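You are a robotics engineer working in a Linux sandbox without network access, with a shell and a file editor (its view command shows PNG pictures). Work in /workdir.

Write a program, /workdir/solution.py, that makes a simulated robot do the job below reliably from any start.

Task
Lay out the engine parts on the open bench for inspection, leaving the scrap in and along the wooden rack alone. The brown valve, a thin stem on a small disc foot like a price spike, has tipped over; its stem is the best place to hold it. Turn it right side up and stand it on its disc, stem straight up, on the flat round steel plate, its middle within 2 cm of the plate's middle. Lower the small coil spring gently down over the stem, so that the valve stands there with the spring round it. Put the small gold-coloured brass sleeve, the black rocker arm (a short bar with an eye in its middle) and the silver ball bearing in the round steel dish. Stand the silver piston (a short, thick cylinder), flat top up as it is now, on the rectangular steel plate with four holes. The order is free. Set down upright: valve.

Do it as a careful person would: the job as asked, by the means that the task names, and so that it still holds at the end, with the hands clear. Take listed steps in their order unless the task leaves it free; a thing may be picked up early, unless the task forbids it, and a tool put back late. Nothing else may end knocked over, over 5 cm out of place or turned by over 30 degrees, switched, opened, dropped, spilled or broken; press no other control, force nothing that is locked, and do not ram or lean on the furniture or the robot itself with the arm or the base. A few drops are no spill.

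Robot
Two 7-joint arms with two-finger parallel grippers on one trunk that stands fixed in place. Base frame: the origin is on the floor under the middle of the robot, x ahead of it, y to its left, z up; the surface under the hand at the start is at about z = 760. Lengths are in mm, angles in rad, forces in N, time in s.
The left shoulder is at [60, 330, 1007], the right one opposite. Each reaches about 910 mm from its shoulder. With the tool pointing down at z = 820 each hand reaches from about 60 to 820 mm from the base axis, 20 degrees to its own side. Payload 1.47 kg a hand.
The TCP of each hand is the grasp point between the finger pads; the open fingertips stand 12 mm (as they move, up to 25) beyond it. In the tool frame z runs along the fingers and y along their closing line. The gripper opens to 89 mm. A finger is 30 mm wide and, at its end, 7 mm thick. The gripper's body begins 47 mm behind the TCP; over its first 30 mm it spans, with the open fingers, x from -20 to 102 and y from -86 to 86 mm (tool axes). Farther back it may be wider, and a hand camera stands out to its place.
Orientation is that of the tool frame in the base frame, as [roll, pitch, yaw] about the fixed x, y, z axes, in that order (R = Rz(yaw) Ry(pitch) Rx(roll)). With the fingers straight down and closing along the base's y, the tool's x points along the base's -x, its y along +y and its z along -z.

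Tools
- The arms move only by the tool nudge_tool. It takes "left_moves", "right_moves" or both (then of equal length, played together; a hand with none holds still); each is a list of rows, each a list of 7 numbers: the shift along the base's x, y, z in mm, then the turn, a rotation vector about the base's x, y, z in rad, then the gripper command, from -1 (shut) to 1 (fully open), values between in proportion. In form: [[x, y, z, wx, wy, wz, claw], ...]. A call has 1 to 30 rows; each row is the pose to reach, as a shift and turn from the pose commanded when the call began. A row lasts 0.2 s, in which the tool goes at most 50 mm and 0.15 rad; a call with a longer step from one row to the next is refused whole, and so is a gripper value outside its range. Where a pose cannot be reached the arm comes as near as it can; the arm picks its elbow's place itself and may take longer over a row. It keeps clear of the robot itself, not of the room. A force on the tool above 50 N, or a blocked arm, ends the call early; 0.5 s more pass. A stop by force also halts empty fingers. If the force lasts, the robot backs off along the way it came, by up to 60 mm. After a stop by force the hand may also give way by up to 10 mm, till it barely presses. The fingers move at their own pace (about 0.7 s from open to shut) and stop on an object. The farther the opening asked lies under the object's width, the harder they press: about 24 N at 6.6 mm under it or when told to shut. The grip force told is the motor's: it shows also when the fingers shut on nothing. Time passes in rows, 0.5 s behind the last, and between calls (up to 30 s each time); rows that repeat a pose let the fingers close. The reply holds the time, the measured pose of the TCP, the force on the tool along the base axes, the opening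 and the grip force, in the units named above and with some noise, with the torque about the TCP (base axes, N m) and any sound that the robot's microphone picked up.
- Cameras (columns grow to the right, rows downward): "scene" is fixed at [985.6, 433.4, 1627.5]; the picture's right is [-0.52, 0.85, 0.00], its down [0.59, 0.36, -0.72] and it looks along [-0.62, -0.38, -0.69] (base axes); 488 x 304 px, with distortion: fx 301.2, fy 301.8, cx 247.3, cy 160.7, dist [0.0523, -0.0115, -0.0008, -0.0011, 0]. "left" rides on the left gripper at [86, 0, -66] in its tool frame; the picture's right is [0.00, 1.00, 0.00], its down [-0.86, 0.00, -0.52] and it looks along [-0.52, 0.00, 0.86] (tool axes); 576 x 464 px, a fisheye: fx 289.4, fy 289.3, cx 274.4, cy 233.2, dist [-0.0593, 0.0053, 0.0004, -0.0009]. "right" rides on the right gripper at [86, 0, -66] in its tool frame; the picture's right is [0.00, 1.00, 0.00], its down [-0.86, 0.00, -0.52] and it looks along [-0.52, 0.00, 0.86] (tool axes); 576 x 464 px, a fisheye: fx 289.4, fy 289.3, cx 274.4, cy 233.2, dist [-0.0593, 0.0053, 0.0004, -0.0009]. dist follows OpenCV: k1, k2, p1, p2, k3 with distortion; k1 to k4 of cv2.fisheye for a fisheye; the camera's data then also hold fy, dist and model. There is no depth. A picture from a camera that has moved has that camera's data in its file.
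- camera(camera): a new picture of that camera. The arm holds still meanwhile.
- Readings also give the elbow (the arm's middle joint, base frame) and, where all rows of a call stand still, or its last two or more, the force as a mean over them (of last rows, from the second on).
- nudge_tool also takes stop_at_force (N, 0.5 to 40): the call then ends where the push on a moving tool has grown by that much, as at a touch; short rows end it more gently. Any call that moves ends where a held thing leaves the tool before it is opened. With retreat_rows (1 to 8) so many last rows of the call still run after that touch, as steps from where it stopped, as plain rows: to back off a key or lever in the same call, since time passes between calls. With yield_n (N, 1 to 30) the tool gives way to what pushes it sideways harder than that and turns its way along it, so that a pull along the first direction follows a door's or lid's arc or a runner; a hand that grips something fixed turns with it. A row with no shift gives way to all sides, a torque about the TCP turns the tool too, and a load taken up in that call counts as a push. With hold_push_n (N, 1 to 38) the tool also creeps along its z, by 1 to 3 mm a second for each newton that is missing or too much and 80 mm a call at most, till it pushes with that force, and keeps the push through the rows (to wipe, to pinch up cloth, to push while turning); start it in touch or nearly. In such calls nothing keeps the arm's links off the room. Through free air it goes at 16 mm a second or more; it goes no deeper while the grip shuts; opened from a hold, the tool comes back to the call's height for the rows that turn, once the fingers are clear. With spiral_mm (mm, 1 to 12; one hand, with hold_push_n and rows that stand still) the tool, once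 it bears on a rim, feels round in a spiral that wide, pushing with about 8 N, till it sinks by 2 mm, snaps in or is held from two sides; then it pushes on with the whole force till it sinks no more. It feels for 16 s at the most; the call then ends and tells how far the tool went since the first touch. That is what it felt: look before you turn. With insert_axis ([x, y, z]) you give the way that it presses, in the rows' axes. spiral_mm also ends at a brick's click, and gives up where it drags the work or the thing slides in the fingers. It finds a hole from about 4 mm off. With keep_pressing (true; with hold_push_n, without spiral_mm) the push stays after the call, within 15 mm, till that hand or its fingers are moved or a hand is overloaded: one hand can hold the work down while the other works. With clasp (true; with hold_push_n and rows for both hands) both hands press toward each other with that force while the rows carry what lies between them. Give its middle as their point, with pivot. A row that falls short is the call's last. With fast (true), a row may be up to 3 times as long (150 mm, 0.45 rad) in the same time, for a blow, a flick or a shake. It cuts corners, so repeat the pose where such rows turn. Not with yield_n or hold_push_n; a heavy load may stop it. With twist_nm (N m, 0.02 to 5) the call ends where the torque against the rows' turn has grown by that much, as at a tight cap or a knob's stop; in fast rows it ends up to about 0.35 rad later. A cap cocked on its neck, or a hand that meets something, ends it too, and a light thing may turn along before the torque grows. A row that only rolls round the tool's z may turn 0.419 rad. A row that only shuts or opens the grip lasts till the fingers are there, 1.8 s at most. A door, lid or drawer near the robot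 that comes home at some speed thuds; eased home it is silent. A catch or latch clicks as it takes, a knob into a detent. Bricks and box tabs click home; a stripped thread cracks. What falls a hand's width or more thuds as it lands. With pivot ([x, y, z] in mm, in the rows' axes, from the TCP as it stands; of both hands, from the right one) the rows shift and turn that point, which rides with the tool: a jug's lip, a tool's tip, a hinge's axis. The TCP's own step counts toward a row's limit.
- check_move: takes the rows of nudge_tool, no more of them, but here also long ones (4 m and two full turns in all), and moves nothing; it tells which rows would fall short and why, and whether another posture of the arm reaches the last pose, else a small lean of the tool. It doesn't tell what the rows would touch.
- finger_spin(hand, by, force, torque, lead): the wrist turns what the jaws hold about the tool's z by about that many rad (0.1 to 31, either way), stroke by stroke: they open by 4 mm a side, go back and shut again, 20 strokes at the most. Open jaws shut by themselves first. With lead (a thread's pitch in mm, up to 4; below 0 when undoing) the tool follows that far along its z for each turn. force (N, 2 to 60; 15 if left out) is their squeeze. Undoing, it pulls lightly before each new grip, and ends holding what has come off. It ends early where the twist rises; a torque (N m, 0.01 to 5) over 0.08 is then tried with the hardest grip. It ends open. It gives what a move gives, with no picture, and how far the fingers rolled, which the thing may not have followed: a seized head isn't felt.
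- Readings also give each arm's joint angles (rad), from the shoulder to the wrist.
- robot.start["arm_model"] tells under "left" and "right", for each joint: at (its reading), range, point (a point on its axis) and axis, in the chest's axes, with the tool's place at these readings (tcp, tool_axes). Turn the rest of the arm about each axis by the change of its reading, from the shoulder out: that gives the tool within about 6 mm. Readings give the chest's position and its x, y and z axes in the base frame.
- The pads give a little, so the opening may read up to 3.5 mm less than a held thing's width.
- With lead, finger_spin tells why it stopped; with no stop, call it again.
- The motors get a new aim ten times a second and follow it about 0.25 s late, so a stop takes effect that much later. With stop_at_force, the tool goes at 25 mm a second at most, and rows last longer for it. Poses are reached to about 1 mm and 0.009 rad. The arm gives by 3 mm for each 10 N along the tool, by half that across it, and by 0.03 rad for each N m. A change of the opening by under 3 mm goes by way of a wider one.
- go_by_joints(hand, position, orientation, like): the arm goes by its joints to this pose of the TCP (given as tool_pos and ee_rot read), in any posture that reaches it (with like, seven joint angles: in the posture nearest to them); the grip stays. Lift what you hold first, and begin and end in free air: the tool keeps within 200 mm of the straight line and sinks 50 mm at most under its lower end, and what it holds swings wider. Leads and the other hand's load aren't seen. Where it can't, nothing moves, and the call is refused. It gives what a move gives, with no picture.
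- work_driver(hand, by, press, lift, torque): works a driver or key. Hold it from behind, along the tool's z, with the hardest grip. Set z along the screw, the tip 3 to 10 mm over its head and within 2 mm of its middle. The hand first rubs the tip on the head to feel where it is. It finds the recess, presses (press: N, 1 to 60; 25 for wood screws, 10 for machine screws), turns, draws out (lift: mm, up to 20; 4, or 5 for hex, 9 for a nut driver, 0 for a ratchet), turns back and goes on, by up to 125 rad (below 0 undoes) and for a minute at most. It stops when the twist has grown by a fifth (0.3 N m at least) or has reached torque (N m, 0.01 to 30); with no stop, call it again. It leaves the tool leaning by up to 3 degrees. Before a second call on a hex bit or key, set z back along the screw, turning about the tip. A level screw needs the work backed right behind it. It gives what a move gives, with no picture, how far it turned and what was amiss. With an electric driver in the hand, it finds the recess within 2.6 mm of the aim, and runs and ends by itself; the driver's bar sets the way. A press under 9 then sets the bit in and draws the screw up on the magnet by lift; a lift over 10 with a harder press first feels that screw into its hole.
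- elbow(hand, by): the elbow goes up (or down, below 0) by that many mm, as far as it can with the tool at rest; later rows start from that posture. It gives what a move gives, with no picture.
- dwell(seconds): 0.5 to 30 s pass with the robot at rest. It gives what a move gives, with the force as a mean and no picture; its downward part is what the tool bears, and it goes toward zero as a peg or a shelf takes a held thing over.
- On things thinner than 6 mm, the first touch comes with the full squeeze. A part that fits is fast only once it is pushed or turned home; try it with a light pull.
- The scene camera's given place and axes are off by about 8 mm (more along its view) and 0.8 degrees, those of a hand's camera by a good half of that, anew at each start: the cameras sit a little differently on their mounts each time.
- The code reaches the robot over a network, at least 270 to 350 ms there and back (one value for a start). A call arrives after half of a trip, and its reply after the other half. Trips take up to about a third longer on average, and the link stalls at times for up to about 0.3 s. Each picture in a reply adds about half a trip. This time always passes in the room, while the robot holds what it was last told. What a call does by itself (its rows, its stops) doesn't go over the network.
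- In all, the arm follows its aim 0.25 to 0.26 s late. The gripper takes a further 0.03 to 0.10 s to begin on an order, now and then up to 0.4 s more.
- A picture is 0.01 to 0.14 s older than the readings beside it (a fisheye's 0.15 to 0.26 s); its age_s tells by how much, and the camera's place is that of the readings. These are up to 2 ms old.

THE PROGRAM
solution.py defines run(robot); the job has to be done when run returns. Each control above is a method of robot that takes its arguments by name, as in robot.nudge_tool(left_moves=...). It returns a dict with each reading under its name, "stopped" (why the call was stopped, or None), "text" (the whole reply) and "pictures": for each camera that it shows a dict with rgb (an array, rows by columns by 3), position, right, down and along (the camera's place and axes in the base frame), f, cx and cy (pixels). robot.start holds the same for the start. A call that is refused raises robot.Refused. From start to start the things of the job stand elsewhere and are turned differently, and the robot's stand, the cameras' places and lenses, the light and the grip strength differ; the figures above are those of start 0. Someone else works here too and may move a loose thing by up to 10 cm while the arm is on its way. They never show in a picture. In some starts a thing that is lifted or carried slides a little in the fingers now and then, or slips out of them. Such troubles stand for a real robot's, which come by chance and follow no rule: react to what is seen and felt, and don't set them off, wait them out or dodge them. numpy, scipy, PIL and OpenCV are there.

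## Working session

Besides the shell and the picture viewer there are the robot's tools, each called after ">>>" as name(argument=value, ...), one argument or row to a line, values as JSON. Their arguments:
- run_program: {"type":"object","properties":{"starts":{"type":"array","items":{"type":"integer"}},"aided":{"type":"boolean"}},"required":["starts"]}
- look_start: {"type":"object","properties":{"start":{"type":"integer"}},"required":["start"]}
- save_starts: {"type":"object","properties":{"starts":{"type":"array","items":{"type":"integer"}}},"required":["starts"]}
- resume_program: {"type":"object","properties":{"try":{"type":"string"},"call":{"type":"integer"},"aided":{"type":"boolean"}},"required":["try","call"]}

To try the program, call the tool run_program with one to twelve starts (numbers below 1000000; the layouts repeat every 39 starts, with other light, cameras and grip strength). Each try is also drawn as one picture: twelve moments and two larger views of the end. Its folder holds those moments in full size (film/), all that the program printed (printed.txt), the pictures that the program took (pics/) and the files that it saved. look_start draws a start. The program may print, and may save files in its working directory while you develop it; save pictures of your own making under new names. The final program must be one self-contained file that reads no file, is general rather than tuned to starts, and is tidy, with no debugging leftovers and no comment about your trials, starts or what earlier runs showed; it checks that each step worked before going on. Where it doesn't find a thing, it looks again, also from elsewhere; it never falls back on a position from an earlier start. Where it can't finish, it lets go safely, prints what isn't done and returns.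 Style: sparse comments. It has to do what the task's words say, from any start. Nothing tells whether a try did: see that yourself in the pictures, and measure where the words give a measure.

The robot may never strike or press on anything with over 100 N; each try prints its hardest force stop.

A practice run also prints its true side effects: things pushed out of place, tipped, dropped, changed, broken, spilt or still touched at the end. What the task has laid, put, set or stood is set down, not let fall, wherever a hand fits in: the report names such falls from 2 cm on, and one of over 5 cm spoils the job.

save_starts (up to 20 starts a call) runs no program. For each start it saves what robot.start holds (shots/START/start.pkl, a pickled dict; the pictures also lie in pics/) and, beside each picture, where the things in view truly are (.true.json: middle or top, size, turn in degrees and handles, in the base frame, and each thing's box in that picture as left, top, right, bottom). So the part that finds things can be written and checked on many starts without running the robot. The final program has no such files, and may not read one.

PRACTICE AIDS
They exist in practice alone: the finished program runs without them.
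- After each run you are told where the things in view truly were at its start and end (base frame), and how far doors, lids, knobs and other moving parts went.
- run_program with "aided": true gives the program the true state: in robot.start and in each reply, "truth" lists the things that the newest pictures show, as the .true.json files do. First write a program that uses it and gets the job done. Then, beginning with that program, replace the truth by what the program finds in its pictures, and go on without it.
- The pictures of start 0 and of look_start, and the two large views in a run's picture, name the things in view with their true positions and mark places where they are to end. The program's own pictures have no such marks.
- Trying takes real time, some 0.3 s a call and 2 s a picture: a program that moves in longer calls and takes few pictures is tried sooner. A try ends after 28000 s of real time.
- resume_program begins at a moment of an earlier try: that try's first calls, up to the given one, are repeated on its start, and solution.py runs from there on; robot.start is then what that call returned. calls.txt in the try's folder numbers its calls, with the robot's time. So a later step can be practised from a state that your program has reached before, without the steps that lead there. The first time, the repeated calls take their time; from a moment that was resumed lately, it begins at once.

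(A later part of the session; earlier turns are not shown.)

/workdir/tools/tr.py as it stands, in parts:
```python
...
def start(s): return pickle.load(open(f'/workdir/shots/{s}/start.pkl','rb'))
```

View /workdir/view/s.png

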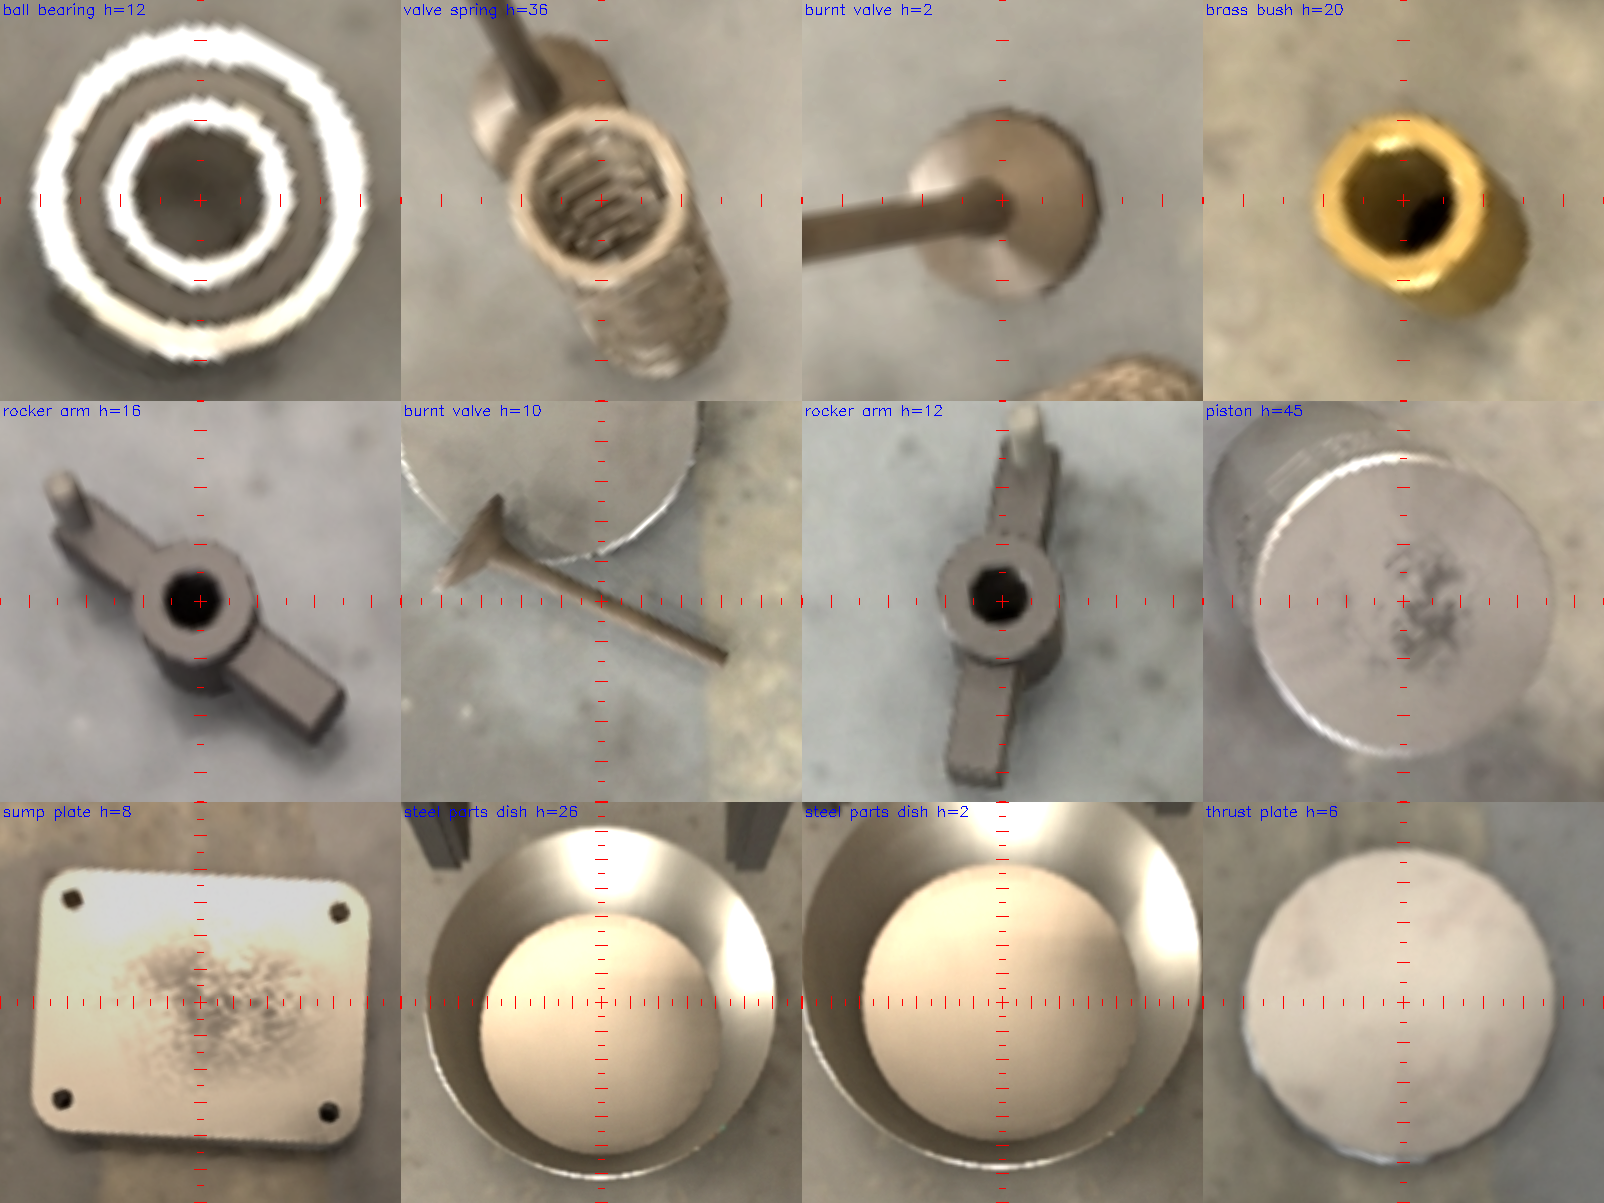

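```bash
cd /workdir; cat > tools/aided1.py <<'E'
import numpy as np, pickle, time
from scipy.spatial.transform import Rotation as Rot
DOWN=np.diag([-1.0,1.0,-1.0])
SH={'left':np.array([60,330.]),'right':np.array([60,-330.])}
SG={'left':1,'right':-1}
def tool_rot(yaw,tilt): return Rot.from_euler('ZY',[yaw,tilt]).as_matrix()@DOWN
def depth(o): return np.interp(o,[0,18,31,45,58,71,89],[24.6,25.3,25.0,23.7,21.7,18.7,12.2])
class Lost(Exception): pass
class B:
    def __init__(s,robot):
        s.r=robot; s.last=robot.start; s.claw={'left':1.0,'right':1.0}; s.log=[('start',robot.start)]
        s.at={h:np.r_[robot.start[h+'_tool_pos'],0,0] for h in SH}; s.T={}; s.out=open('notes.txt','w'); s.see(robot.start); s.held=None
    def say(s,*a): print(*a,file=s.out,flush=True)
    def see(s,rep):
        for t in rep.get('truth',[]):
            o=s.T.get(t['name'])
            if o and t['name']!=getattr(s,'held',None) and np.linalg.norm(np.subtract(o['centre'],t['centre']))>2.5:
                s.say('  MOVED',t['name'],o['centre'],t['centre'],t.get('tilt'),'t',s.last['t'],'L',s.last['left_tool_pos'],'R',s.last['right_tool_pos'])
            s.T[t['name']]=t
    def rec(s,tag,rep):
        s.last=rep; s.log.append((tag,rep)); s.see(rep); return rep
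    def go(s,h,g,step=40,tag='go',claw=None,**kw):
        g=np.array(g,float); a=s.at[h]
        n=int(max(1,np.ceil(np.linalg.norm(g[:3]-a[:3])/step),np.ceil(np.linalg.norm(g[3:]-a[3:])/0.135)))
        if n>20:
            s.go(h,(a+g)/2,step,tag,claw,**kw); return s.go(h,g,step,tag,claw,**kw)
        if claw is not None: s.claw[h]=claw
        R0=tool_rot(*a[3:]); rows=[]
        for k in list(range(1,n+1))+[n]:
            q=a+(g-a)*k/n
            rows.append([*map(float,q[:3]-a[:3]),*map(float,Rot.from_matrix(tool_rot(*q[3:])@R0.T).as_rotvec()),s.claw[h]])
        rep=s.rec(tag,s.r.nudge_tool(**{h+'_moves':rows},**kw))
        p=np.array(rep[h+'_tool_pos'])
        if rep['stopped']:
            d=g[:3]-a[:3]; u=(p-a[:3])@d/max(d@d,1e-6); s.at[h]=a+(g-a)*u
        else: s.at[h]=g
        rel=''
        if s.held:
            t=s.T[s.held]; R=Rot.from_euler('xyz',rep[h+'_ee_rot']).as_matrix(); rel=(np.round(R.T@(t['centre']-p),1),t['tilt'])
        s.say(tag,h,'t',rep['t'],'pos',p,'err',np.round(p-s.at[h][:3],1),'open',rep[h+'_opening'],rep[h+'_grip_force'],'F',rep[h+'_wrist_force'],rel,(rep['stopped'] or '')[:150],rep.get('sound',''))
        return rep
    def cam(s,c,tag='cam'):
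        rep=s.r.camera(camera=c); s.log.append((tag,rep)); s.see(rep); return rep
    def save(s):
        pickle.dump(s.log,open('log.pkl','wb'))
W={'ball bearing':(42,12,2),'valve spring':(23,36,12),'burnt valve':(5,70,38),'brass bush':(22,20,3),'piston':(52,45,14),'rocker arm':(22,22,2)}
def claw(o): return float(np.clip(o/44.5-1,-1,1))
def yaw_for(h,p,y):
    d=p[:2]-SH[h]; mid=np.arctan2(d[1],d[0])+SG[h]*2.6
    return mid+(y-mid+np.pi/2)%np.pi-np.pi/2
def best_yaw(b,n,c):
    best=None
    for y in np.arange(0,np.pi,0.1):
        u=np.array([-np.sin(y),np.cos(y)]); cl=99
        for m,t in b.T.items():
            if m!=n and m in list(W)+['steel parts dish']:
                for sg in (1,-1): cl=min(cl,np.linalg.norm(c[:2]+sg*u*(W[n][0]/2+15)-t['centre'][:2])-t['size'][0]/2)
        if best is None or cl>best[0]: best=(cl,y)
    return best[1]
def transfer(b,h,n,goal,gyaw=None):
    w,ht,tip=W[n]
    for k in range(4):
        t=b.T[n]; c=np.array(t['centre'])
        y=yaw_for(h,c,np.radians(t['yaw']) if n=='rocker arm' else best_yaw(b,n,c))
        b.go(h,[c[0],c[1],885,y,0],claw=claw(w+18),tag='hover '+n); b.cam(h,'hover '+n)
        if np.linalg.norm(c-b.T[n]['centre'])<2: break
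    if t['tilt']>20: b.say('TILTED',n,t); return 'tilted'
    foot=t['foot_top_z'][0]
    b.go(h,[c[0],c[1],foot+tip+depth(w),y,0],tag='down',stop_at_force=8); b.cam(h,'at '+n)
    b.held=n
    r=b.go(h,b.at[h],claw=-1.0,tag='close'); r=b.go(h,b.at[h],claw=-1.0,tag='close')
    def chk(r):
        if r[h+'_opening']<w-4 or 'left the' in (r['stopped'] or ''):
            b.say('LOST',n,r['text'].split('\n')[-2:]); b.rec('dwell',b.r.dwell(seconds=2)); b.cam(h,'lost '+n); b.say(b.T[n]); b.held=None
            b.go(h,np.r_[b.at[h][:2],900,b.at[h][3:]],claw=0.3); b.cam(h,'lost '+n); raise Lost
    try:
        chk(r)
        zc=760+85+tip+depth(w)
        chk(b.go(h,[c[0],c[1],zc,y,0],step=20,tag='lift')); b.cam(h,'held '+n)
        for k in range(3):
            g=goal(); y2=yaw_for(h,g,y if gyaw is None else gyaw)
            chk(b.go(h,[g[0],g[1],zc,y2,0],step=30,tag='carry')); b.cam(h,'held '+n)
            if np.linalg.norm(g-goal())<2: break
        z=g[2]+tip+depth(w)
        r=b.go(h,[g[0],g[1],z+8,y2,0],step=5,tag='lower',stop_at_force=4); chk(r)
        if not r['stopped']: r=b.go(h,[g[0],g[1],z-6,y2,0],step=1.5,tag='touch',stop_at_force=3); chk(r)
        b.say('   contact at',round(r[h+'_tool_pos'][2]-z,1))
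    except Lost: return 'lost'
    b.go(h,b.at[h],claw=claw(w+9),tag='open'); b.held=None
    b.go(h,np.r_[b.at[h][:2],885,b.at[h][3:]],step=20,tag='up'); b.cam(h,'placed '+n); b.say('PLACED',b.T[n])
    return 'ok'
def run(robot):
    b=B(robot)
    def park(h): b.go(h,[260,470*SG[h],1080,2.6*SG[h],0])
    park('left'); park('right')
    C=lambda n,d,z:(lambda: np.r_[np.array(b.T[n]['centre'][:2])+d,z])
    jobs=[('burnt valve',C('thrust plate',0,766),None),('rocker arm',C('steel parts dish',[21,0],763),np.pi/2),('ball bearing',C('steel parts dish',[-11,15],763),0.94+np.pi/2*1),('brass bush',C('steel parts dish',[-14,-24],763),-0.9),('piston',C('sump plate',0,768),None),('valve spring',C('burnt valve',0,770),None)]
    cur=None
    for n,goal,gy in jobs:
        for k in range(4):
            c=np.array(b.T[n]['centre']); g=goal()
            far={h:max(np.linalg.norm(c[:2]-SH[h]),np.linalg.norm(g[:2]-SH[h])) for h in SH}
            h=min(far,key=far.get); gg=goal
            if far[h]>700:
                h=min(SH,key=lambda h:np.linalg.norm(c[:2]-SH[h]))
                if np.linalg.norm(c[:2]-SH[h])>700 or min(np.linalg.norm(g[:2]-SH[h]) for h in SH)>700: break
                spots=[np.array([x,y,760.]) for x in range(340,500,20) for y in range(-120,120,20)]
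                sp=max(spots,key=lambda p:min(np.linalg.norm(p[:2]-t['centre'][:2])-t['size'][0]/2 for t in b.T.values())); gg=lambda:sp
            if cur and cur!=h: park(cur)
            cur=h; b.say('=====',n,h)
            res=transfer(b,h,n,gg,gy)
            if res=='tilted' or (res=='ok' and gg is goal): break
    park(cur); b.save()
E
cp tools/aided1.py solution.py
```

```text
(no output)
```

>>> run_program(
  starts=[0,2,3,4,5,8,9,10],
  aided=true,
)

```text
start 0: the program crashed; ended at 81 s after 43 calls; force stops 0; side effects: none; picture: runs/006_start0/film.png
truly, at the start (base frame, mm): burnt valve middle [407.0, -20.0, 795.0], turned -90.0 degrees; thrust plate middle [318.0, 129.0, 763.0], turned 82.0 degrees; valve spring middle [437.0, -3.0, 778.0], turned -43.0 degrees; brass bush middle [395.0, 105.0, 770.0], turned 103.0 degrees; steel parts dish middle [388.0, 292.0, 773.0], turned 72.0 degrees; rocker arm middle [300.0, 411.0, 771.0], turned -44.0 degrees; piston middle [591.0, 147.0, 782.0], turned -111.0 degrees; sump plate middle [683.0, 184.0, 764.0], turned 93.0 degrees; ball bearing middle [498.0, -341.0, 766.0], turned 83.0 degrees
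truly, at the end (base frame, mm): burnt valve middle [318.0, 128.0, 801.0], turned -91.0 degrees; thrust plate middle [318.0, 129.0, 763.0], turned 82.0 degrees; valve spring middle [437.0, -3.0, 778.0], turned -43.0 degrees; brass bush middle [395.0, 105.0, 770.0], turned 103.0 degrees; steel parts dish middle [388.0, 292.0, 773.0], turned 72.0 degrees; rocker arm middle [410.0, 292.0, 775.0], turned -87.0 degrees; piston middle [591.0, 147.0, 782.0], turned -111.0 degrees; sump plate middle [683.0, 184.0, 764.0], turned 93.0 degrees; ball bearing middle [498.0, -341.0, 766.0], turned 83.0 degrees; short black screwdriver middle [669.0, 464.0, 771.0], turned 21.0 degrees; dark oily rag middle [586.0, 547.0, 770.0]; drive sprocket middle [570.0, -20.0, 764.0], turned -90.0 degrees; gasket crumb middle [695.0, 498.0, 760.0], turned -90.0 degrees; long red screwdriver middle [815.0, 502.0, 770.0], turned 41.0 degrees; dowel sleeve middle [768.0, 143.0, 764.0], turned -42.0 degrees
truly, parts that move: top drawer slides from 0 (shut) to 340 (open) mm: 0 at the start, 0 to 0 on the way, 0 at the end
Traceback (most recent call last):
  File "solution.py", line 108, in run
    sp=max(spots,key=lambda p:min(np.linalg.norm(p[:2]-t['centre'][:2])-t['size'][0]/2 for t in b.T.values())); gg=lambda:sp
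  File "solution.py", line 108, in <lambda>
    sp=max(spots,key=lambda p:min(np.linalg.norm(p[:2]-t['centre'][:2])-t['size'][0]/2 for t in b.T.values())); gg=lambda:sp
                              ~~~^^^^^^^^^^^^^^^^^^^^^^^^^^^^^^^^^^^^^^^^^^^^^^^^^^^^^^^^^^^^^^^^^^^^^^^^^^^^
  File "solution.py", line 108, in <genexpr>
    sp=max(spots,key=lambda p:min(np.linalg.norm(p[:2]-t['centre'][:2])-t['size'][0]/2 for t in b.T.values())); gg=lambda:sp
                                                                        ~^^^^^^^^
KeyError: 'size'

start 2: the program ran to its end; ended at 194 s after 96 calls; force stops 0; side effects: none; picture: runs/006_start2/film.png
truly, at the start (base frame, mm): burnt valve middle [407.0, -20.0, 795.0], turned -90.0 degrees; thrust plate middle [324.0, 23.0, 763.0], turned 178.0 degrees; valve spring middle [579.0, -304.0, 778.0], turned 175.0 degrees; brass bush middle [423.0, 22.0, 770.0], turned -120.0 degrees; steel parts dish middle [329.0, 163.0, 773.0], turned 126.0 degrees; rocker arm middle [455.0, 390.0, 771.0], turned -8.0 degrees; piston middle [542.0, 69.0, 782.0], turned -16.0 degrees; sump plate middle [487.0, 209.0, 764.0], turned -62.0 degrees; ball bearing middle [543.0, -248.0, 766.0], turned 13.0 degrees
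truly, at the end (base frame, mm): burnt valve middle [324.0, 23.0, 801.0], turned -91.0 degrees; thrust plate middle [324.0, 23.0, 763.0], turned 178.0 degrees; valve spring middle [324.0, 24.0, 787.0], turned 175.0 degrees; brass bush middle [313.0, 136.0, 774.0], turned -173.0 degrees; steel parts dish middle [328.0, 162.0, 773.0], turned 125.0 degrees; rocker arm middle [349.0, 160.0, 775.0], turned -92.0 degrees; piston middle [487.0, 208.0, 790.0], turned -15.0 degrees; sump plate middle [487.0, 209.0, 764.0], turned -62.0 degrees; ball bearing middle [318.0, 177.0, 770.0], turned 35.0 degrees
truly, parts that move: carton flap turns from 0 (shut) to 150 (open) degrees: -0 at the start, -0 to -0 on the way, -0 at the end

start 3: the program crashed; ended at 70 s after 33 calls; force stops 0; side effects: none; picture: runs/006_start3/film.png
truly, at the start (base frame, mm): burnt valve middle [457.0, -70.0, 795.0], turned -90.0 degrees; thrust plate middle [382.0, 68.0, 763.0], turned -15.0 degrees; valve spring middle [491.0, -119.0, 778.0], turned -113.0 degrees; brass bush middle [318.0, -193.0, 770.0], turned 134.0 degrees; steel parts dish middle [566.0, 192.0, 773.0], turned 114.0 degrees; rocker arm middle [398.0, 257.0, 771.0], turned 128.0 degrees; piston middle [508.0, 37.0, 782.0], turned 165.0 degrees; sump plate middle [776.0, 197.0, 764.0], turned 93.0 degrees; ball bearing middle [416.0, -308.0, 766.0], turned 89.0 degrees
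truly, at the end (base frame, mm): burnt valve middle [383.0, 66.0, 801.0], turned -90.0 degrees; thrust plate middle [382.0, 68.0, 763.0], turned -15.0 degrees; brass bush middle [318.0, -193.0, 770.0], turned 134.0 degrees; steel parts dish middle [566.0, 192.0, 773.0], turned 114.0 degrees; rocker arm middle [587.0, 190.0, 775.0], turned 90.0 degrees; piston middle [508.0, 37.0, 782.0], turned 165.0 degrees; sump plate middle [776.0, 197.0, 764.0], turned 93.0 degrees; ball bearing middle [416.0, -308.0, 766.0], turned 89.0 degrees; short black screwdriver middle [719.0, 414.0, 771.0], turned 21.0 degrees; dowel sleeve middle [818.0, 93.0, 764.0], turned -42.0 degrees; long red screwdriver middle [865.0, 452.0, 770.0], turned 41.0 degrees; flange bolt middle [869.0, 78.0, 764.0], turned 82.0 degrees; dark oily rag middle [636.0, 497.0, 770.0]; large washer middle [891.0, 90.0, 761.0], turned -90.0 degrees; club hammer middle [827.0, -86.0, 778.0], turned -132.0 degrees; gasket strip middle [937.0, 335.0, 760.0], turned -90.0 degrees
truly, parts that move: alternator pulley turns from 0 (shut) to 360 (open) degrees: -0 at the start, -0 to -0 on the way, -0 at the end; top drawer slides from 0 (shut) to 340 (open) mm: 0 at the start, 0 to 0 on the way, 0 at the end
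Traceback (most recent call last):
  File "solution.py", line 108, in run
    sp=max(spots,key=lambda p:min(np.linalg.norm(p[:2]-t['centre'][:2])-t['size'][0]/2 for t in b.T.values())); gg=lambda:sp
  File "solution.py", line 108, in <lambda>
    sp=max(spots,key=lambda p:min(np.linalg.norm(p[:2]-t['centre'][:2])-t['size'][0]/2 for t in b.T.values())); gg=lambda:sp
                              ~~~^^^^^^^^^^^^^^^^^^^^^^^^^^^^^^^^^^^^^^^^^^^^^^^^^^^^^^^^^^^^^^^^^^^^^^^^^^^^
  File "solution.py", line 108, in <genexpr>
    sp=max(spots,key=lambda p:min(np.linalg.norm(p[:2]-t['centre'][:2])-t['size'][0]/2 for t in b.T.values())); gg=lambda:sp
                                                                        ~^^^^^^^^
KeyError: 'size'

start 4: the program ran to its end; ended at 228 s after 108 calls; force stops 0; side effects: none; picture: runs/006_start4/film.png
truly, at the start (base frame, mm): burnt valve middle [457.0, -70.0, 795.0], turned -90.0 degrees; thrust plate middle [388.0, 34.0, 763.0], turned -31.0 degrees; valve spring middle [677.0, -324.0, 778.0], turned 46.0 degrees; brass bush middle [325.0, -156.0, 770.0], turned 41.0 degrees; steel parts dish middle [405.0, 244.0, 773.0], turned -65.0 degrees; rocker arm middle [412.0, 425.0, 771.0], turned 67.0 degrees; piston middle [531.0, -54.0, 782.0], turned -178.0 degrees; sump plate middle [655.0, 235.0, 764.0], turned -122.0 degrees; ball bearing middle [502.0, -394.0, 766.0], turned 104.0 degrees
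truly, at the end (base frame, mm): burnt valve middle [387.0, 35.0, 801.0], turned -92.0 degrees; thrust plate middle [388.0, 34.0, 763.0], turned -31.0 degrees; valve spring middle [387.0, 35.0, 787.0], turned 57.0 degrees; brass bush middle [392.0, 222.0, 774.0], turned 161.0 degrees; steel parts dish middle [405.0, 245.0, 773.0], turned -66.0 degrees; rocker arm middle [426.0, 245.0, 775.0], turned 87.0 degrees; piston middle [655.0, 235.0, 790.0], turned -178.0 degrees; sump plate middle [655.0, 235.0, 764.0], turned -122.0 degrees; ball bearing middle [391.0, 262.0, 770.0], turned -114.0 degrees; alternator pulley middle [297.0, 866.0, 878.0], turned to -0.0 degrees (shut 0.0, open 360.0)
truly, parts that move: alternator pulley turns from 0 (shut) to 360 (open) degrees: -0 at the start, -0 to -0 on the way, -0 at the end; top drawer slides from 0 (shut) to 340 (open) mm: 0 at the start, 0 to 0 on the way, 0 at the end; carton flap turns from 0 (shut) to 150 (open) degrees: -0 at the start, -0 to -0 on the way, -0 at the end

start 5: the program ran to its end; ended at 194 s after 98 calls; force stops 0; side effects: none; picture: runs/006_start5/film.png
truly, at the start (base frame, mm): burnt valve middle [407.0, -70.0, 795.0], turned -90.0 degrees; thrust plate middle [480.0, 58.0, 763.0], turned 63.0 degrees; valve spring middle [335.0, -233.0, 778.0], turned -35.0 degrees; brass bush middle [344.0, -62.0, 770.0], turned 7.0 degrees; steel parts dish middle [311.0, 307.0, 773.0], turned -165.0 degrees; rocker arm middle [427.0, 426.0, 771.0], turned -56.0 degrees; piston middle [414.0, 167.0, 782.0], turned -98.0 degrees; sump plate middle [676.0, 173.0, 764.0], turned 29.0 degrees; ball bearing middle [416.0, -349.0, 766.0], turned 35.0 degrees
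truly, at the end (base frame, mm): burnt valve middle [481.0, 58.0, 801.0], turned -89.0 degrees; thrust plate middle [480.0, 58.0, 763.0], turned 63.0 degrees; valve spring middle [481.0, 58.0, 787.0], turned -33.0 degrees; brass bush middle [296.0, 284.0, 774.0], turned -41.0 degrees; steel parts dish middle [311.0, 307.0, 773.0], turned -165.0 degrees; rocker arm middle [333.0, 307.0, 775.0], turned -94.0 degrees; piston middle [676.0, 172.0, 790.0], turned -97.0 degrees; sump plate middle [676.0, 173.0, 764.0], turned 29.0 degrees; ball bearing middle [300.0, 322.0, 770.0], turned 177.0 degrees; alternator pulley middle [247.0, 866.0, 878.0], turned to -0.0 degrees (shut 0.0, open 360.0)
truly, parts that move: alternator pulley turns from 0 (shut) to 360 (open) degrees: -0 at the start, -0 to -0 on the way, -0 at the end; carton flap turns from 0 (shut) to 150 (open) degrees: -0 at the start, -0 to -0 on the way, -0 at the end; degreaser spray bottle trigger turns from 0 (shut) to 20 (open) degrees: -0 at the start, -0 to -0 on the way, -0 at the end; right cupboard door turns from 0 (shut) to 100 (open) degrees: 0 at the start, 0 to 0 on the way, 0 at the end; top drawer slides from 0 (shut) to 340 (open) mm: 0 at the start, 0 to 0 on the way, 0 at the end

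start 8: the program crashed; ended at 68 s after 33 calls; force stops 0; side effects: none; picture: runs/006_start8/film.png
truly, at the start (base frame, mm): burnt valve middle [407.0, -20.0, 795.0], turned -90.0 degrees; thrust plate middle [337.0, 57.0, 763.0], turned 142.0 degrees; valve spring middle [543.0, -205.0, 778.0], turned -61.0 degrees; brass bush middle [330.0, -93.0, 770.0], turned -61.0 degrees; steel parts dish middle [547.0, 250.0, 773.0], turned -11.0 degrees; rocker arm middle [415.0, 411.0, 771.0], turned 110.0 degrees; piston middle [454.0, 123.0, 782.0], turned -128.0 degrees; sump plate middle [692.0, 245.0, 764.0], turned -103.0 degrees; ball bearing middle [578.0, -353.0, 766.0], turned -154.0 degrees
truly, at the end (base frame, mm): burnt valve middle [336.0, 56.0, 801.0], turned -72.0 degrees; thrust plate middle [337.0, 57.0, 763.0], turned 142.0 degrees; valve spring middle [543.0, -205.0, 778.0], turned -61.0 degrees; brass bush middle [330.0, -93.0, 770.0], turned -61.0 degrees; steel parts dish middle [547.0, 250.0, 773.0], turned -11.0 degrees; rocker arm middle [568.0, 251.0, 775.0], turned 90.0 degrees; piston middle [454.0, 123.0, 782.0], turned -128.0 degrees; sump plate middle [692.0, 245.0, 764.0], turned -103.0 degrees; ball bearing middle [578.0, -353.0, 766.0], turned -154.0 degrees; short black screwdriver middle [669.0, 464.0, 771.0], turned 21.0 degrees; dowel sleeve middle [768.0, 143.0, 764.0], turned -42.0 degrees; long red screwdriver middle [815.0, 502.0, 770.0], turned 41.0 degrees; drive sprocket middle [570.0, -20.0, 764.0], turned -90.0 degrees; flange bolt middle [819.0, 128.0, 764.0], turned 82.0 degrees; large washer middle [841.0, 140.0, 761.0], turned -90.0 degrees; dark oily rag middle [586.0, 547.0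, 770.0]
truly, parts that move: top drawer slides from 0 (shut) to 340 (open) mm: 0 at the start, 0 to 0 on the way, 0 at the end; carton flap turns from 0 (shut) to 150 (open) degrees: -0 at the start, -0 to -0 on the way, -0 at the end
Traceback (most recent call last):
  File "solution.py", line 108, in run
    sp=max(spots,key=lambda p:min(np.linalg.norm(p[:2]-t['centre'][:2])-t['size'][0]/2 for t in b.T.values())); gg=lambda:sp
  File "solution.py", line 108, in <lambda>
    sp=max(spots,key=lambda p:min(np.linalg.norm(p[:2]-t['centre'][:2])-t['size'][0]/2 for t in b.T.values())); gg=lambda:sp
                              ~~~^^^^^^^^^^^^^^^^^^^^^^^^^^^^^^^^^^^^^^^^^^^^^^^^^^^^^^^^^^^^^^^^^^^^^^^^^^^^
  File "solution.py", line 108, in <genexpr>
    sp=max(spots,key=lambda p:min(np.linalg.norm(p[:2]-t['centre'][:2])-t['size'][0]/2 for t in b.T.values())); gg=lambda:sp
                                                                        ~^^^^^^^^
KeyError: 'size'

start 9: the program ran to its end; ended at 177 s after 92 calls; force stops 0; side effects: none; picture: runs/006_start9/film.png
truly, at the start (base frame, mm): burnt valve middle [407.0, -20.0, 795.0], turned -90.0 degrees; thrust plate middle [397.0, 45.0, 763.0], turned -38.0 degrees; valve spring middle [491.0, -197.0, 778.0], turned -71.0 degrees; brass bush middle [472.0, 130.0, 770.0], turned 21.0 degrees; steel parts dish middle [428.0, 248.0, 773.0], turned 17.0 degrees; rocker arm middle [359.0, 473.0, 771.0], turned 162.0 degrees; piston middle [597.0, 111.0, 782.0], turned 101.0 degrees; sump plate middle [681.0, 271.0, 764.0], turned -106.0 degrees; ball bearing middle [347.0, -134.0, 766.0], turned -65.0 degrees
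truly, at the end (base frame, mm): burnt valve middle [396.0, 45.0, 801.0], turned -90.0 degrees; thrust plate middle [397.0, 45.0, 763.0], turned -38.0 degrees; valve spring middle [395.0, 45.0, 787.0], turned -66.0 degrees; brass bush middle [414.0, 225.0, 774.0], turned 41.0 degrees; steel parts dish middle [428.0, 248.0, 773.0], turned 17.0 degrees; rocker arm middle [451.0, 247.0, 775.0], turned 91.0 degrees; piston middle [681.0, 271.0, 790.0], turned 101.0 degrees; sump plate middle [681.0, 271.0, 764.0], turned -106.0 degrees; ball bearing middle [419.0, 264.0, 770.0], turned -100.0 degrees
truly, parts that move: top drawer slides from 0 (shut) to 340 (open) mm: 0 at the start, 0 to 0 on the way, 0 at the end; carton flap turns from 0 (shut) to 150 (open) degrees: -0 at the start, -0 to -0 on the way, -0 at the end; degreaser spray bottle trigger turns from 0 (shut) to 20 (open) degrees: -0 at the start, -0 to -0 on the way, -0 at the end

start 10: the program ran to its end; ended at 196 s after 96 calls; force stops 0; side effects: none; picture: runs/006_start10/film.png
truly, at the start (base frame, mm): burnt valve middle [407.0, -70.0, 795.0], turned -90.0 degrees; thrust plate middle [313.0, -124.0, 763.0], turned 132.0 degrees; valve spring middle [459.0, -89.0, 778.0], turned 72.0 degrees; brass bush middle [609.0, -160.0, 770.0], turned -48.0 degrees; steel parts dish middle [418.0, 120.0, 773.0], turned -14.0 degrees; rocker arm middle [466.0, 278.0, 771.0], turned -15.0 degrees; piston middle [546.0, 198.0, 782.0], turned -173.0 degrees; sump plate middle [575.0, 111.0, 764.0], turned 2.0 degrees; ball bearing middle [450.0, -209.0, 766.0], turned 94.0 degrees
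truly, at the end (base frame, mm): burnt valve middle [315.0, -124.0, 801.0], turned -78.0 degrees; thrust plate middle [313.0, -124.0, 763.0], turned 132.0 degrees; valve spring middle [313.0, -123.0, 787.0], turned 66.0 degrees; brass bush middle [408.0, 96.0, 774.0], turned 78.0 degrees; steel parts dish middle [418.0, 120.0, 773.0], turned -14.0 degrees; rocker arm middle [439.0, 122.0, 775.0], turned -90.0 degrees; piston middle [577.0, 111.0, 790.0], turned -173.0 degrees; sump plate middle [575.0, 111.0, 764.0], turned 2.0 degrees; ball bearing middle [409.0, 137.0, 770.0], turned -179.0 degrees
truly, parts that move: alternator pulley turns from 0 (shut) to 360 (open) degrees: -0 at the start, -0 to -0 on the way, -0 at the end; top drawer slides from 0 (shut) to 340 (open) mm: 0 at the start, 0 to 0 on the way, 0 at the end; carton flap turns from 0 (shut) to 150 (open) degrees: -0 at the start, -0 to -0 on the way, -0 at the end
```

```bash
cd /workdir; for d in runs/006*; do echo $d; grep -E 'MOVED|LOST|TILTED|contact' $d/notes.txt | cut -c1-330 | tr '\n' '|' | sed 's/   contact at//g; s/  MOVED/\n  MOVED/g; s/LOST/\n  LOST/g'; echo; done
```

```text
runs/006_start0

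  LOST burnt valve ['chest axes: [[1.0, 0.0, 0.0], [0.0, 1.0, 0.0], [0.0, 0.0, 1.0]]', 'stopped in row 6 (left hand): the held thing left the tool; the commanded pose is now the measured one']| -2.6| 2.0|
runs/006_start10
 -0.8| -0.4| 11.4|
  MOVED ball bearing [412.0, 134.0, 778.0] [409.0, 137.0, 770.0] 0 t 124.0 L [259.7, 468.3, 1081.9] R [407.4, 98.7, 801.1]| 9.8| 1.3| -0.1|
runs/006_start2
 -0.8| 0.3| 1.5| 10.0| 0.6| -2.7|
runs/006_start3
 0.2| 0.9|
runs/006_start4
 0.9|
  MOVED rocker arm [412.0, 425.0, 771.0] [484.0, 444.0, 771.0] 0 t 49.8 L [410.4, 425.3, 785.4] R [257.8, -470.4, 1077.6]|
  LOST rocker arm ['chest position: [0.1, -0.1, 1007.0]', 'chest axes: [[1.0, 0.0, 0.0], [0.0, 1.0, 0.0], [0.0, 0.0, 1.0]]']| 1.7| -0.3| 10.0| 1.4| -2.4|
runs/006_start5
 0.3| 0.7| 7.6| 10.1| 0.6| -2.2|
runs/006_start8
 -0.9| 0.6|
runs/006_start9
 0.4| 1.9| 10.8| 9.9| -0.8| -1.1|
```

```bash
cd /workdir; sed -n 1,24p runs/006_start0/notes.txt | cut -c1-260; echo; grep -B6 -A4 'MOVED' runs/006_start4/notes.txt | cut -c1-200; echo; python3 - <<'E'
import re,glob
for f in sorted(glob.glob('runs/006*/notes.txt')):
    print(f); cur=''
    for l in open(f):
        if l.startswith('====='): cur=l[6:].strip(); seq=[]
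        m=re.search(r'^(\w+) \w+ t .*open ([\d.]+) ([\d.]+).*\(array\(\[(.*?)\]\), (\d+)\)',l)
        if m and m[1] in('close','lift','carry','lower'): seq.append((m[1],[float(x) for x in m[4].split(',')],int(m[5]),m[2]))
        if l.startswith('PLACED'):
            import numpy as np
            a=np.array([s[1] for s in seq[1:]]); 
            if np.ptp(a,axis=0).max()>2 or max(s[2] for s in seq)>2: print('  ',cur,seq[1:])
E
```

```text
go left t 4.9 pos [ 259.9  470.  1080.2] err [-0.1  0.   0.2] open 88.9 0.0 F [0.4, 1.0, 0.2]   
go right t 10.0 pos [ 260.  -469.1 1078.8] err [ 0.   0.9 -1.2] open 88.5 0.2 F [-0.5, 0.5, -1.0]   
===== burnt valve left
hover burnt valve left t 14.2 pos [406.7 -20.7 885.2] err [-0.3 -0.7  0.2] open 22.5 0.1 F [-0.3, -0.1, -0.7]   
down left t 18.2 pos [408.1 -19.8 822.7] err [ 1.1  0.2 -0.1] open 22.5 0.0 F [0.5, -0.3, -0.8]   
close left t 20.3 pos [408.1 -19.9 822.9] err [1.1 0.1 0.1] open 5.3 22.6 F [-0.1, 0.0, -0.8] (array([ 1. ,  0.3, 27.9]), 0)  
close left t 21.5 pos [408.2 -19.9 822.9] err [1.2 0.1 0.1] open 5.3 22.2 F [0.0, -0.4, 0.3] (array([ 1.1,  0.4, 27.9]), 0)  
lift left t 23.6 pos [407.5 -21.4 907.7] err [ 0.5 -1.4  0. ] open 0.1 19.1 F [-0.2, -0.6, -0.6] (array([  1.8,   0.4, 112.7]), 0) stopped in row 6 (left hand): the held thing left the tool; the commanded pose is now the measured one 
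LOST burnt valve ['chest axes: [[1.0, 0.0, 0.0], [0.0, 1.0, 0.0], [0.0, 0.0, 1.0]]', 'stopped in row 6 (left hand): the held thing left the tool; the commanded pose is now the measured one']
{'name': 'burnt valve', 'centre': [406.0, -22.0, 795.0], 'size': [25.0, 24.0, 70.0], 'yaw': -91.0, 'tilt': 0, 'foot_top_z': [760.0, 830.0]}
go left t 28.3 pos [406.9 -20.5 899.3] err [-0.1 -0.5 -0.7] open 58.0 0.0 F [0.1, 0.0, 0.0]   
===== burnt valve left
hover burnt valve left t 29.9 pos [407.2 -22.6 884.2] err [ 1.2 -0.6 -0.8] open 23.1 0.0 F [-0.2, -0.3, -0.4]   
down left t 34.0 pos [406.3 -22.1 820. ] err [ 0.3 -0.1 -2.8] open 23.1 0.1 F [-1.2, 0.0, -0.2]   
close left t 36.2 pos [406.4 -22.1 820.2] err [ 0.4 -0.1 -2.6] open 5.0 22.7 F [0.2, 0.3, 1.3] (array([ 0.3,  0.3, 25.2]), 0)  
close left t 37.5 pos [406.4 -22.1 820.2] err [ 0.4 -0.1 -2.6] open 5.0 22.4 F [-0.8, -0.2, 0.0] (array([ 0.3,  0.3, 25.2]), 0)  
lift left t 39.5 pos [406.4 -23.3 906.7] err [ 0.4 -1.3 -1.1] open 5.0 22.7 F [-0.4, -0.4, -1.1] (array([ 0.2,  0.5, 24.7]), 0)  
carry left t 42.2 pos [319.5 127.8 907.1] err [ 1.5 -1.2 -0.7] open 5.0 22.4 F [0.1, 0.1, 0.1] (array([ 0.3,  0.4, 25.1]), 0)  
lower left t 46.7 pos [318.7 127.8 836.2] err [ 0.7 -1.2 -0.6] open 5.0 23.3 F [-0.4, -0.2, -0.4] (array([ 0.5,  0.5, 25.2]), 0)  
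touch left t 49.4 pos [317.8 128.  826.2] err [-0.2 -1.   0. ] open 5.0 22.4 F [-1.1, 0.9, 0.8] (array([-0.1, -0.1, 25.2]), 0) stopped in row 9 (left hand): the force on the tool changed by as much as was asked; the commanded pose now lies on the row's line, a
   contact at -2.6
open left t 50.8 pos [317.8 128.  826.2] err [-0.2 -1.   0. ] open 13.9 0.1 F [0.4, 1.1, -0.9] (array([-0.1, -0.1, 25.2]), 0)  
up left t 52.4 pos [318.6 127.6 884.2] err [ 0.6 -1.4 -0.8] open 13.9 0.0 F [-0.4, -0.8, 0.6]   
PLACED {'name': 'burnt valve', 'centre': [318.0, 128.0, 801.0], 'size': [25.0, 24.0, 70.0], 'yaw': -91.0, 'tilt': 0, 'foot_top_z': [766.0, 836.0]}

open right t 34.5 pos [387.6  34.7 829.7] err [-0.4  0.7  0. ] open 14.0 0.1 F [0.6, -0.7, -0.4] (array([-0.6, -0.4, 28.7]), 0)  
up right t 36.1 pos [388.5  35.  886.5] err [0.5 1.  1.5] open 14.0 0.1 F [-1.0, -0.3, -0.4]   
PLACED {'name': 'burnt valve', 'centre': [387.0, 35.0, 801.0], 'size': [25.0, 24.0, 70.0], 'yaw': -92.0, 'tilt': 0, 'foot_top_z': [766.0, 836.0]}
go right t 40.5 pos [ 257.4 -470.5 1077.6] err [-2.6 -0.5 -2.4] open 14.0 0.1 F [-0.3, -1.2, 0.2]   
===== rocker arm left
hover rocker arm left t 44.2 pos [411.9 425.3 884.2] err [-0.1  0.3 -0.8] open 39.9 0.0 F [0.4, -0.1, 0.4]   
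  MOVED rocker arm [412.0, 425.0, 771.0] [484.0, 444.0, 771.0] 0 t 49.8 L [410.4, 425.3, 785.4] R [257.8, -470.4, 1077.6]
down left t 49.8 pos [410.4 425.3 785.4] err [-1.6  0.3 -1.8] open 39.9 0.0 F [-0.2, 0.3, -1.4]   
close left t 52.1 pos [410.4 425.4 785.5] err [-1.6  0.4 -1.7] open 0.0 21.1 F [0.8, 0.5, 0.0] (array([46.3, 60.1, 14.9]), 0)  
close left t 53.4 pos [410.4 425.4 785.5] err [-1.6  0.4 -1.7] open 0.0 21.0 F [-0.4, -0.5, -0.4] (array([46.3, 60.1, 14.9]), 0)  
LOST rocker arm ['chest position: [0.1, -0.1, 1007.0]', 'chest axes: [[1.0, 0.0, 0.0], [0.0, 1.0, 0.0], [0.0, 0.0, 1.0]]']

runs/006_start0/notes.txt
runs/006_start10/notes.txt
   ball bearing right [('close', [-3.9, -0.3, 22.7], 0, '41.2'), ('lift', [-3.8, -0.2, 22.4], 0, '41.2'), ('carry', [-3.6, -0.2, 23.0], 0, '41.2'), ('lower', [-4.0, -0.5, 22.4], 25, '41.2')]
runs/006_start2/notes.txt
runs/006_start3/notes.txt
runs/006_start4/notes.txt
runs/006_start5/notes.txt
   ball bearing right [('close', [0.3, -0.2, 22.3], 0, '41.3'), ('lift', [0.2, 0.6, 22.2], 0, '41.3'), ('carry', [0.0, -0.7, 27.1], 1, '41.3'), ('carry', [0.0, -0.3, 26.1], 1, '41.3'), ('lower', [0.3, 0.2, 26.5], 1, '41.3')]
runs/006_start8/notes.txt
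runs/006_start9/notes.txt
```

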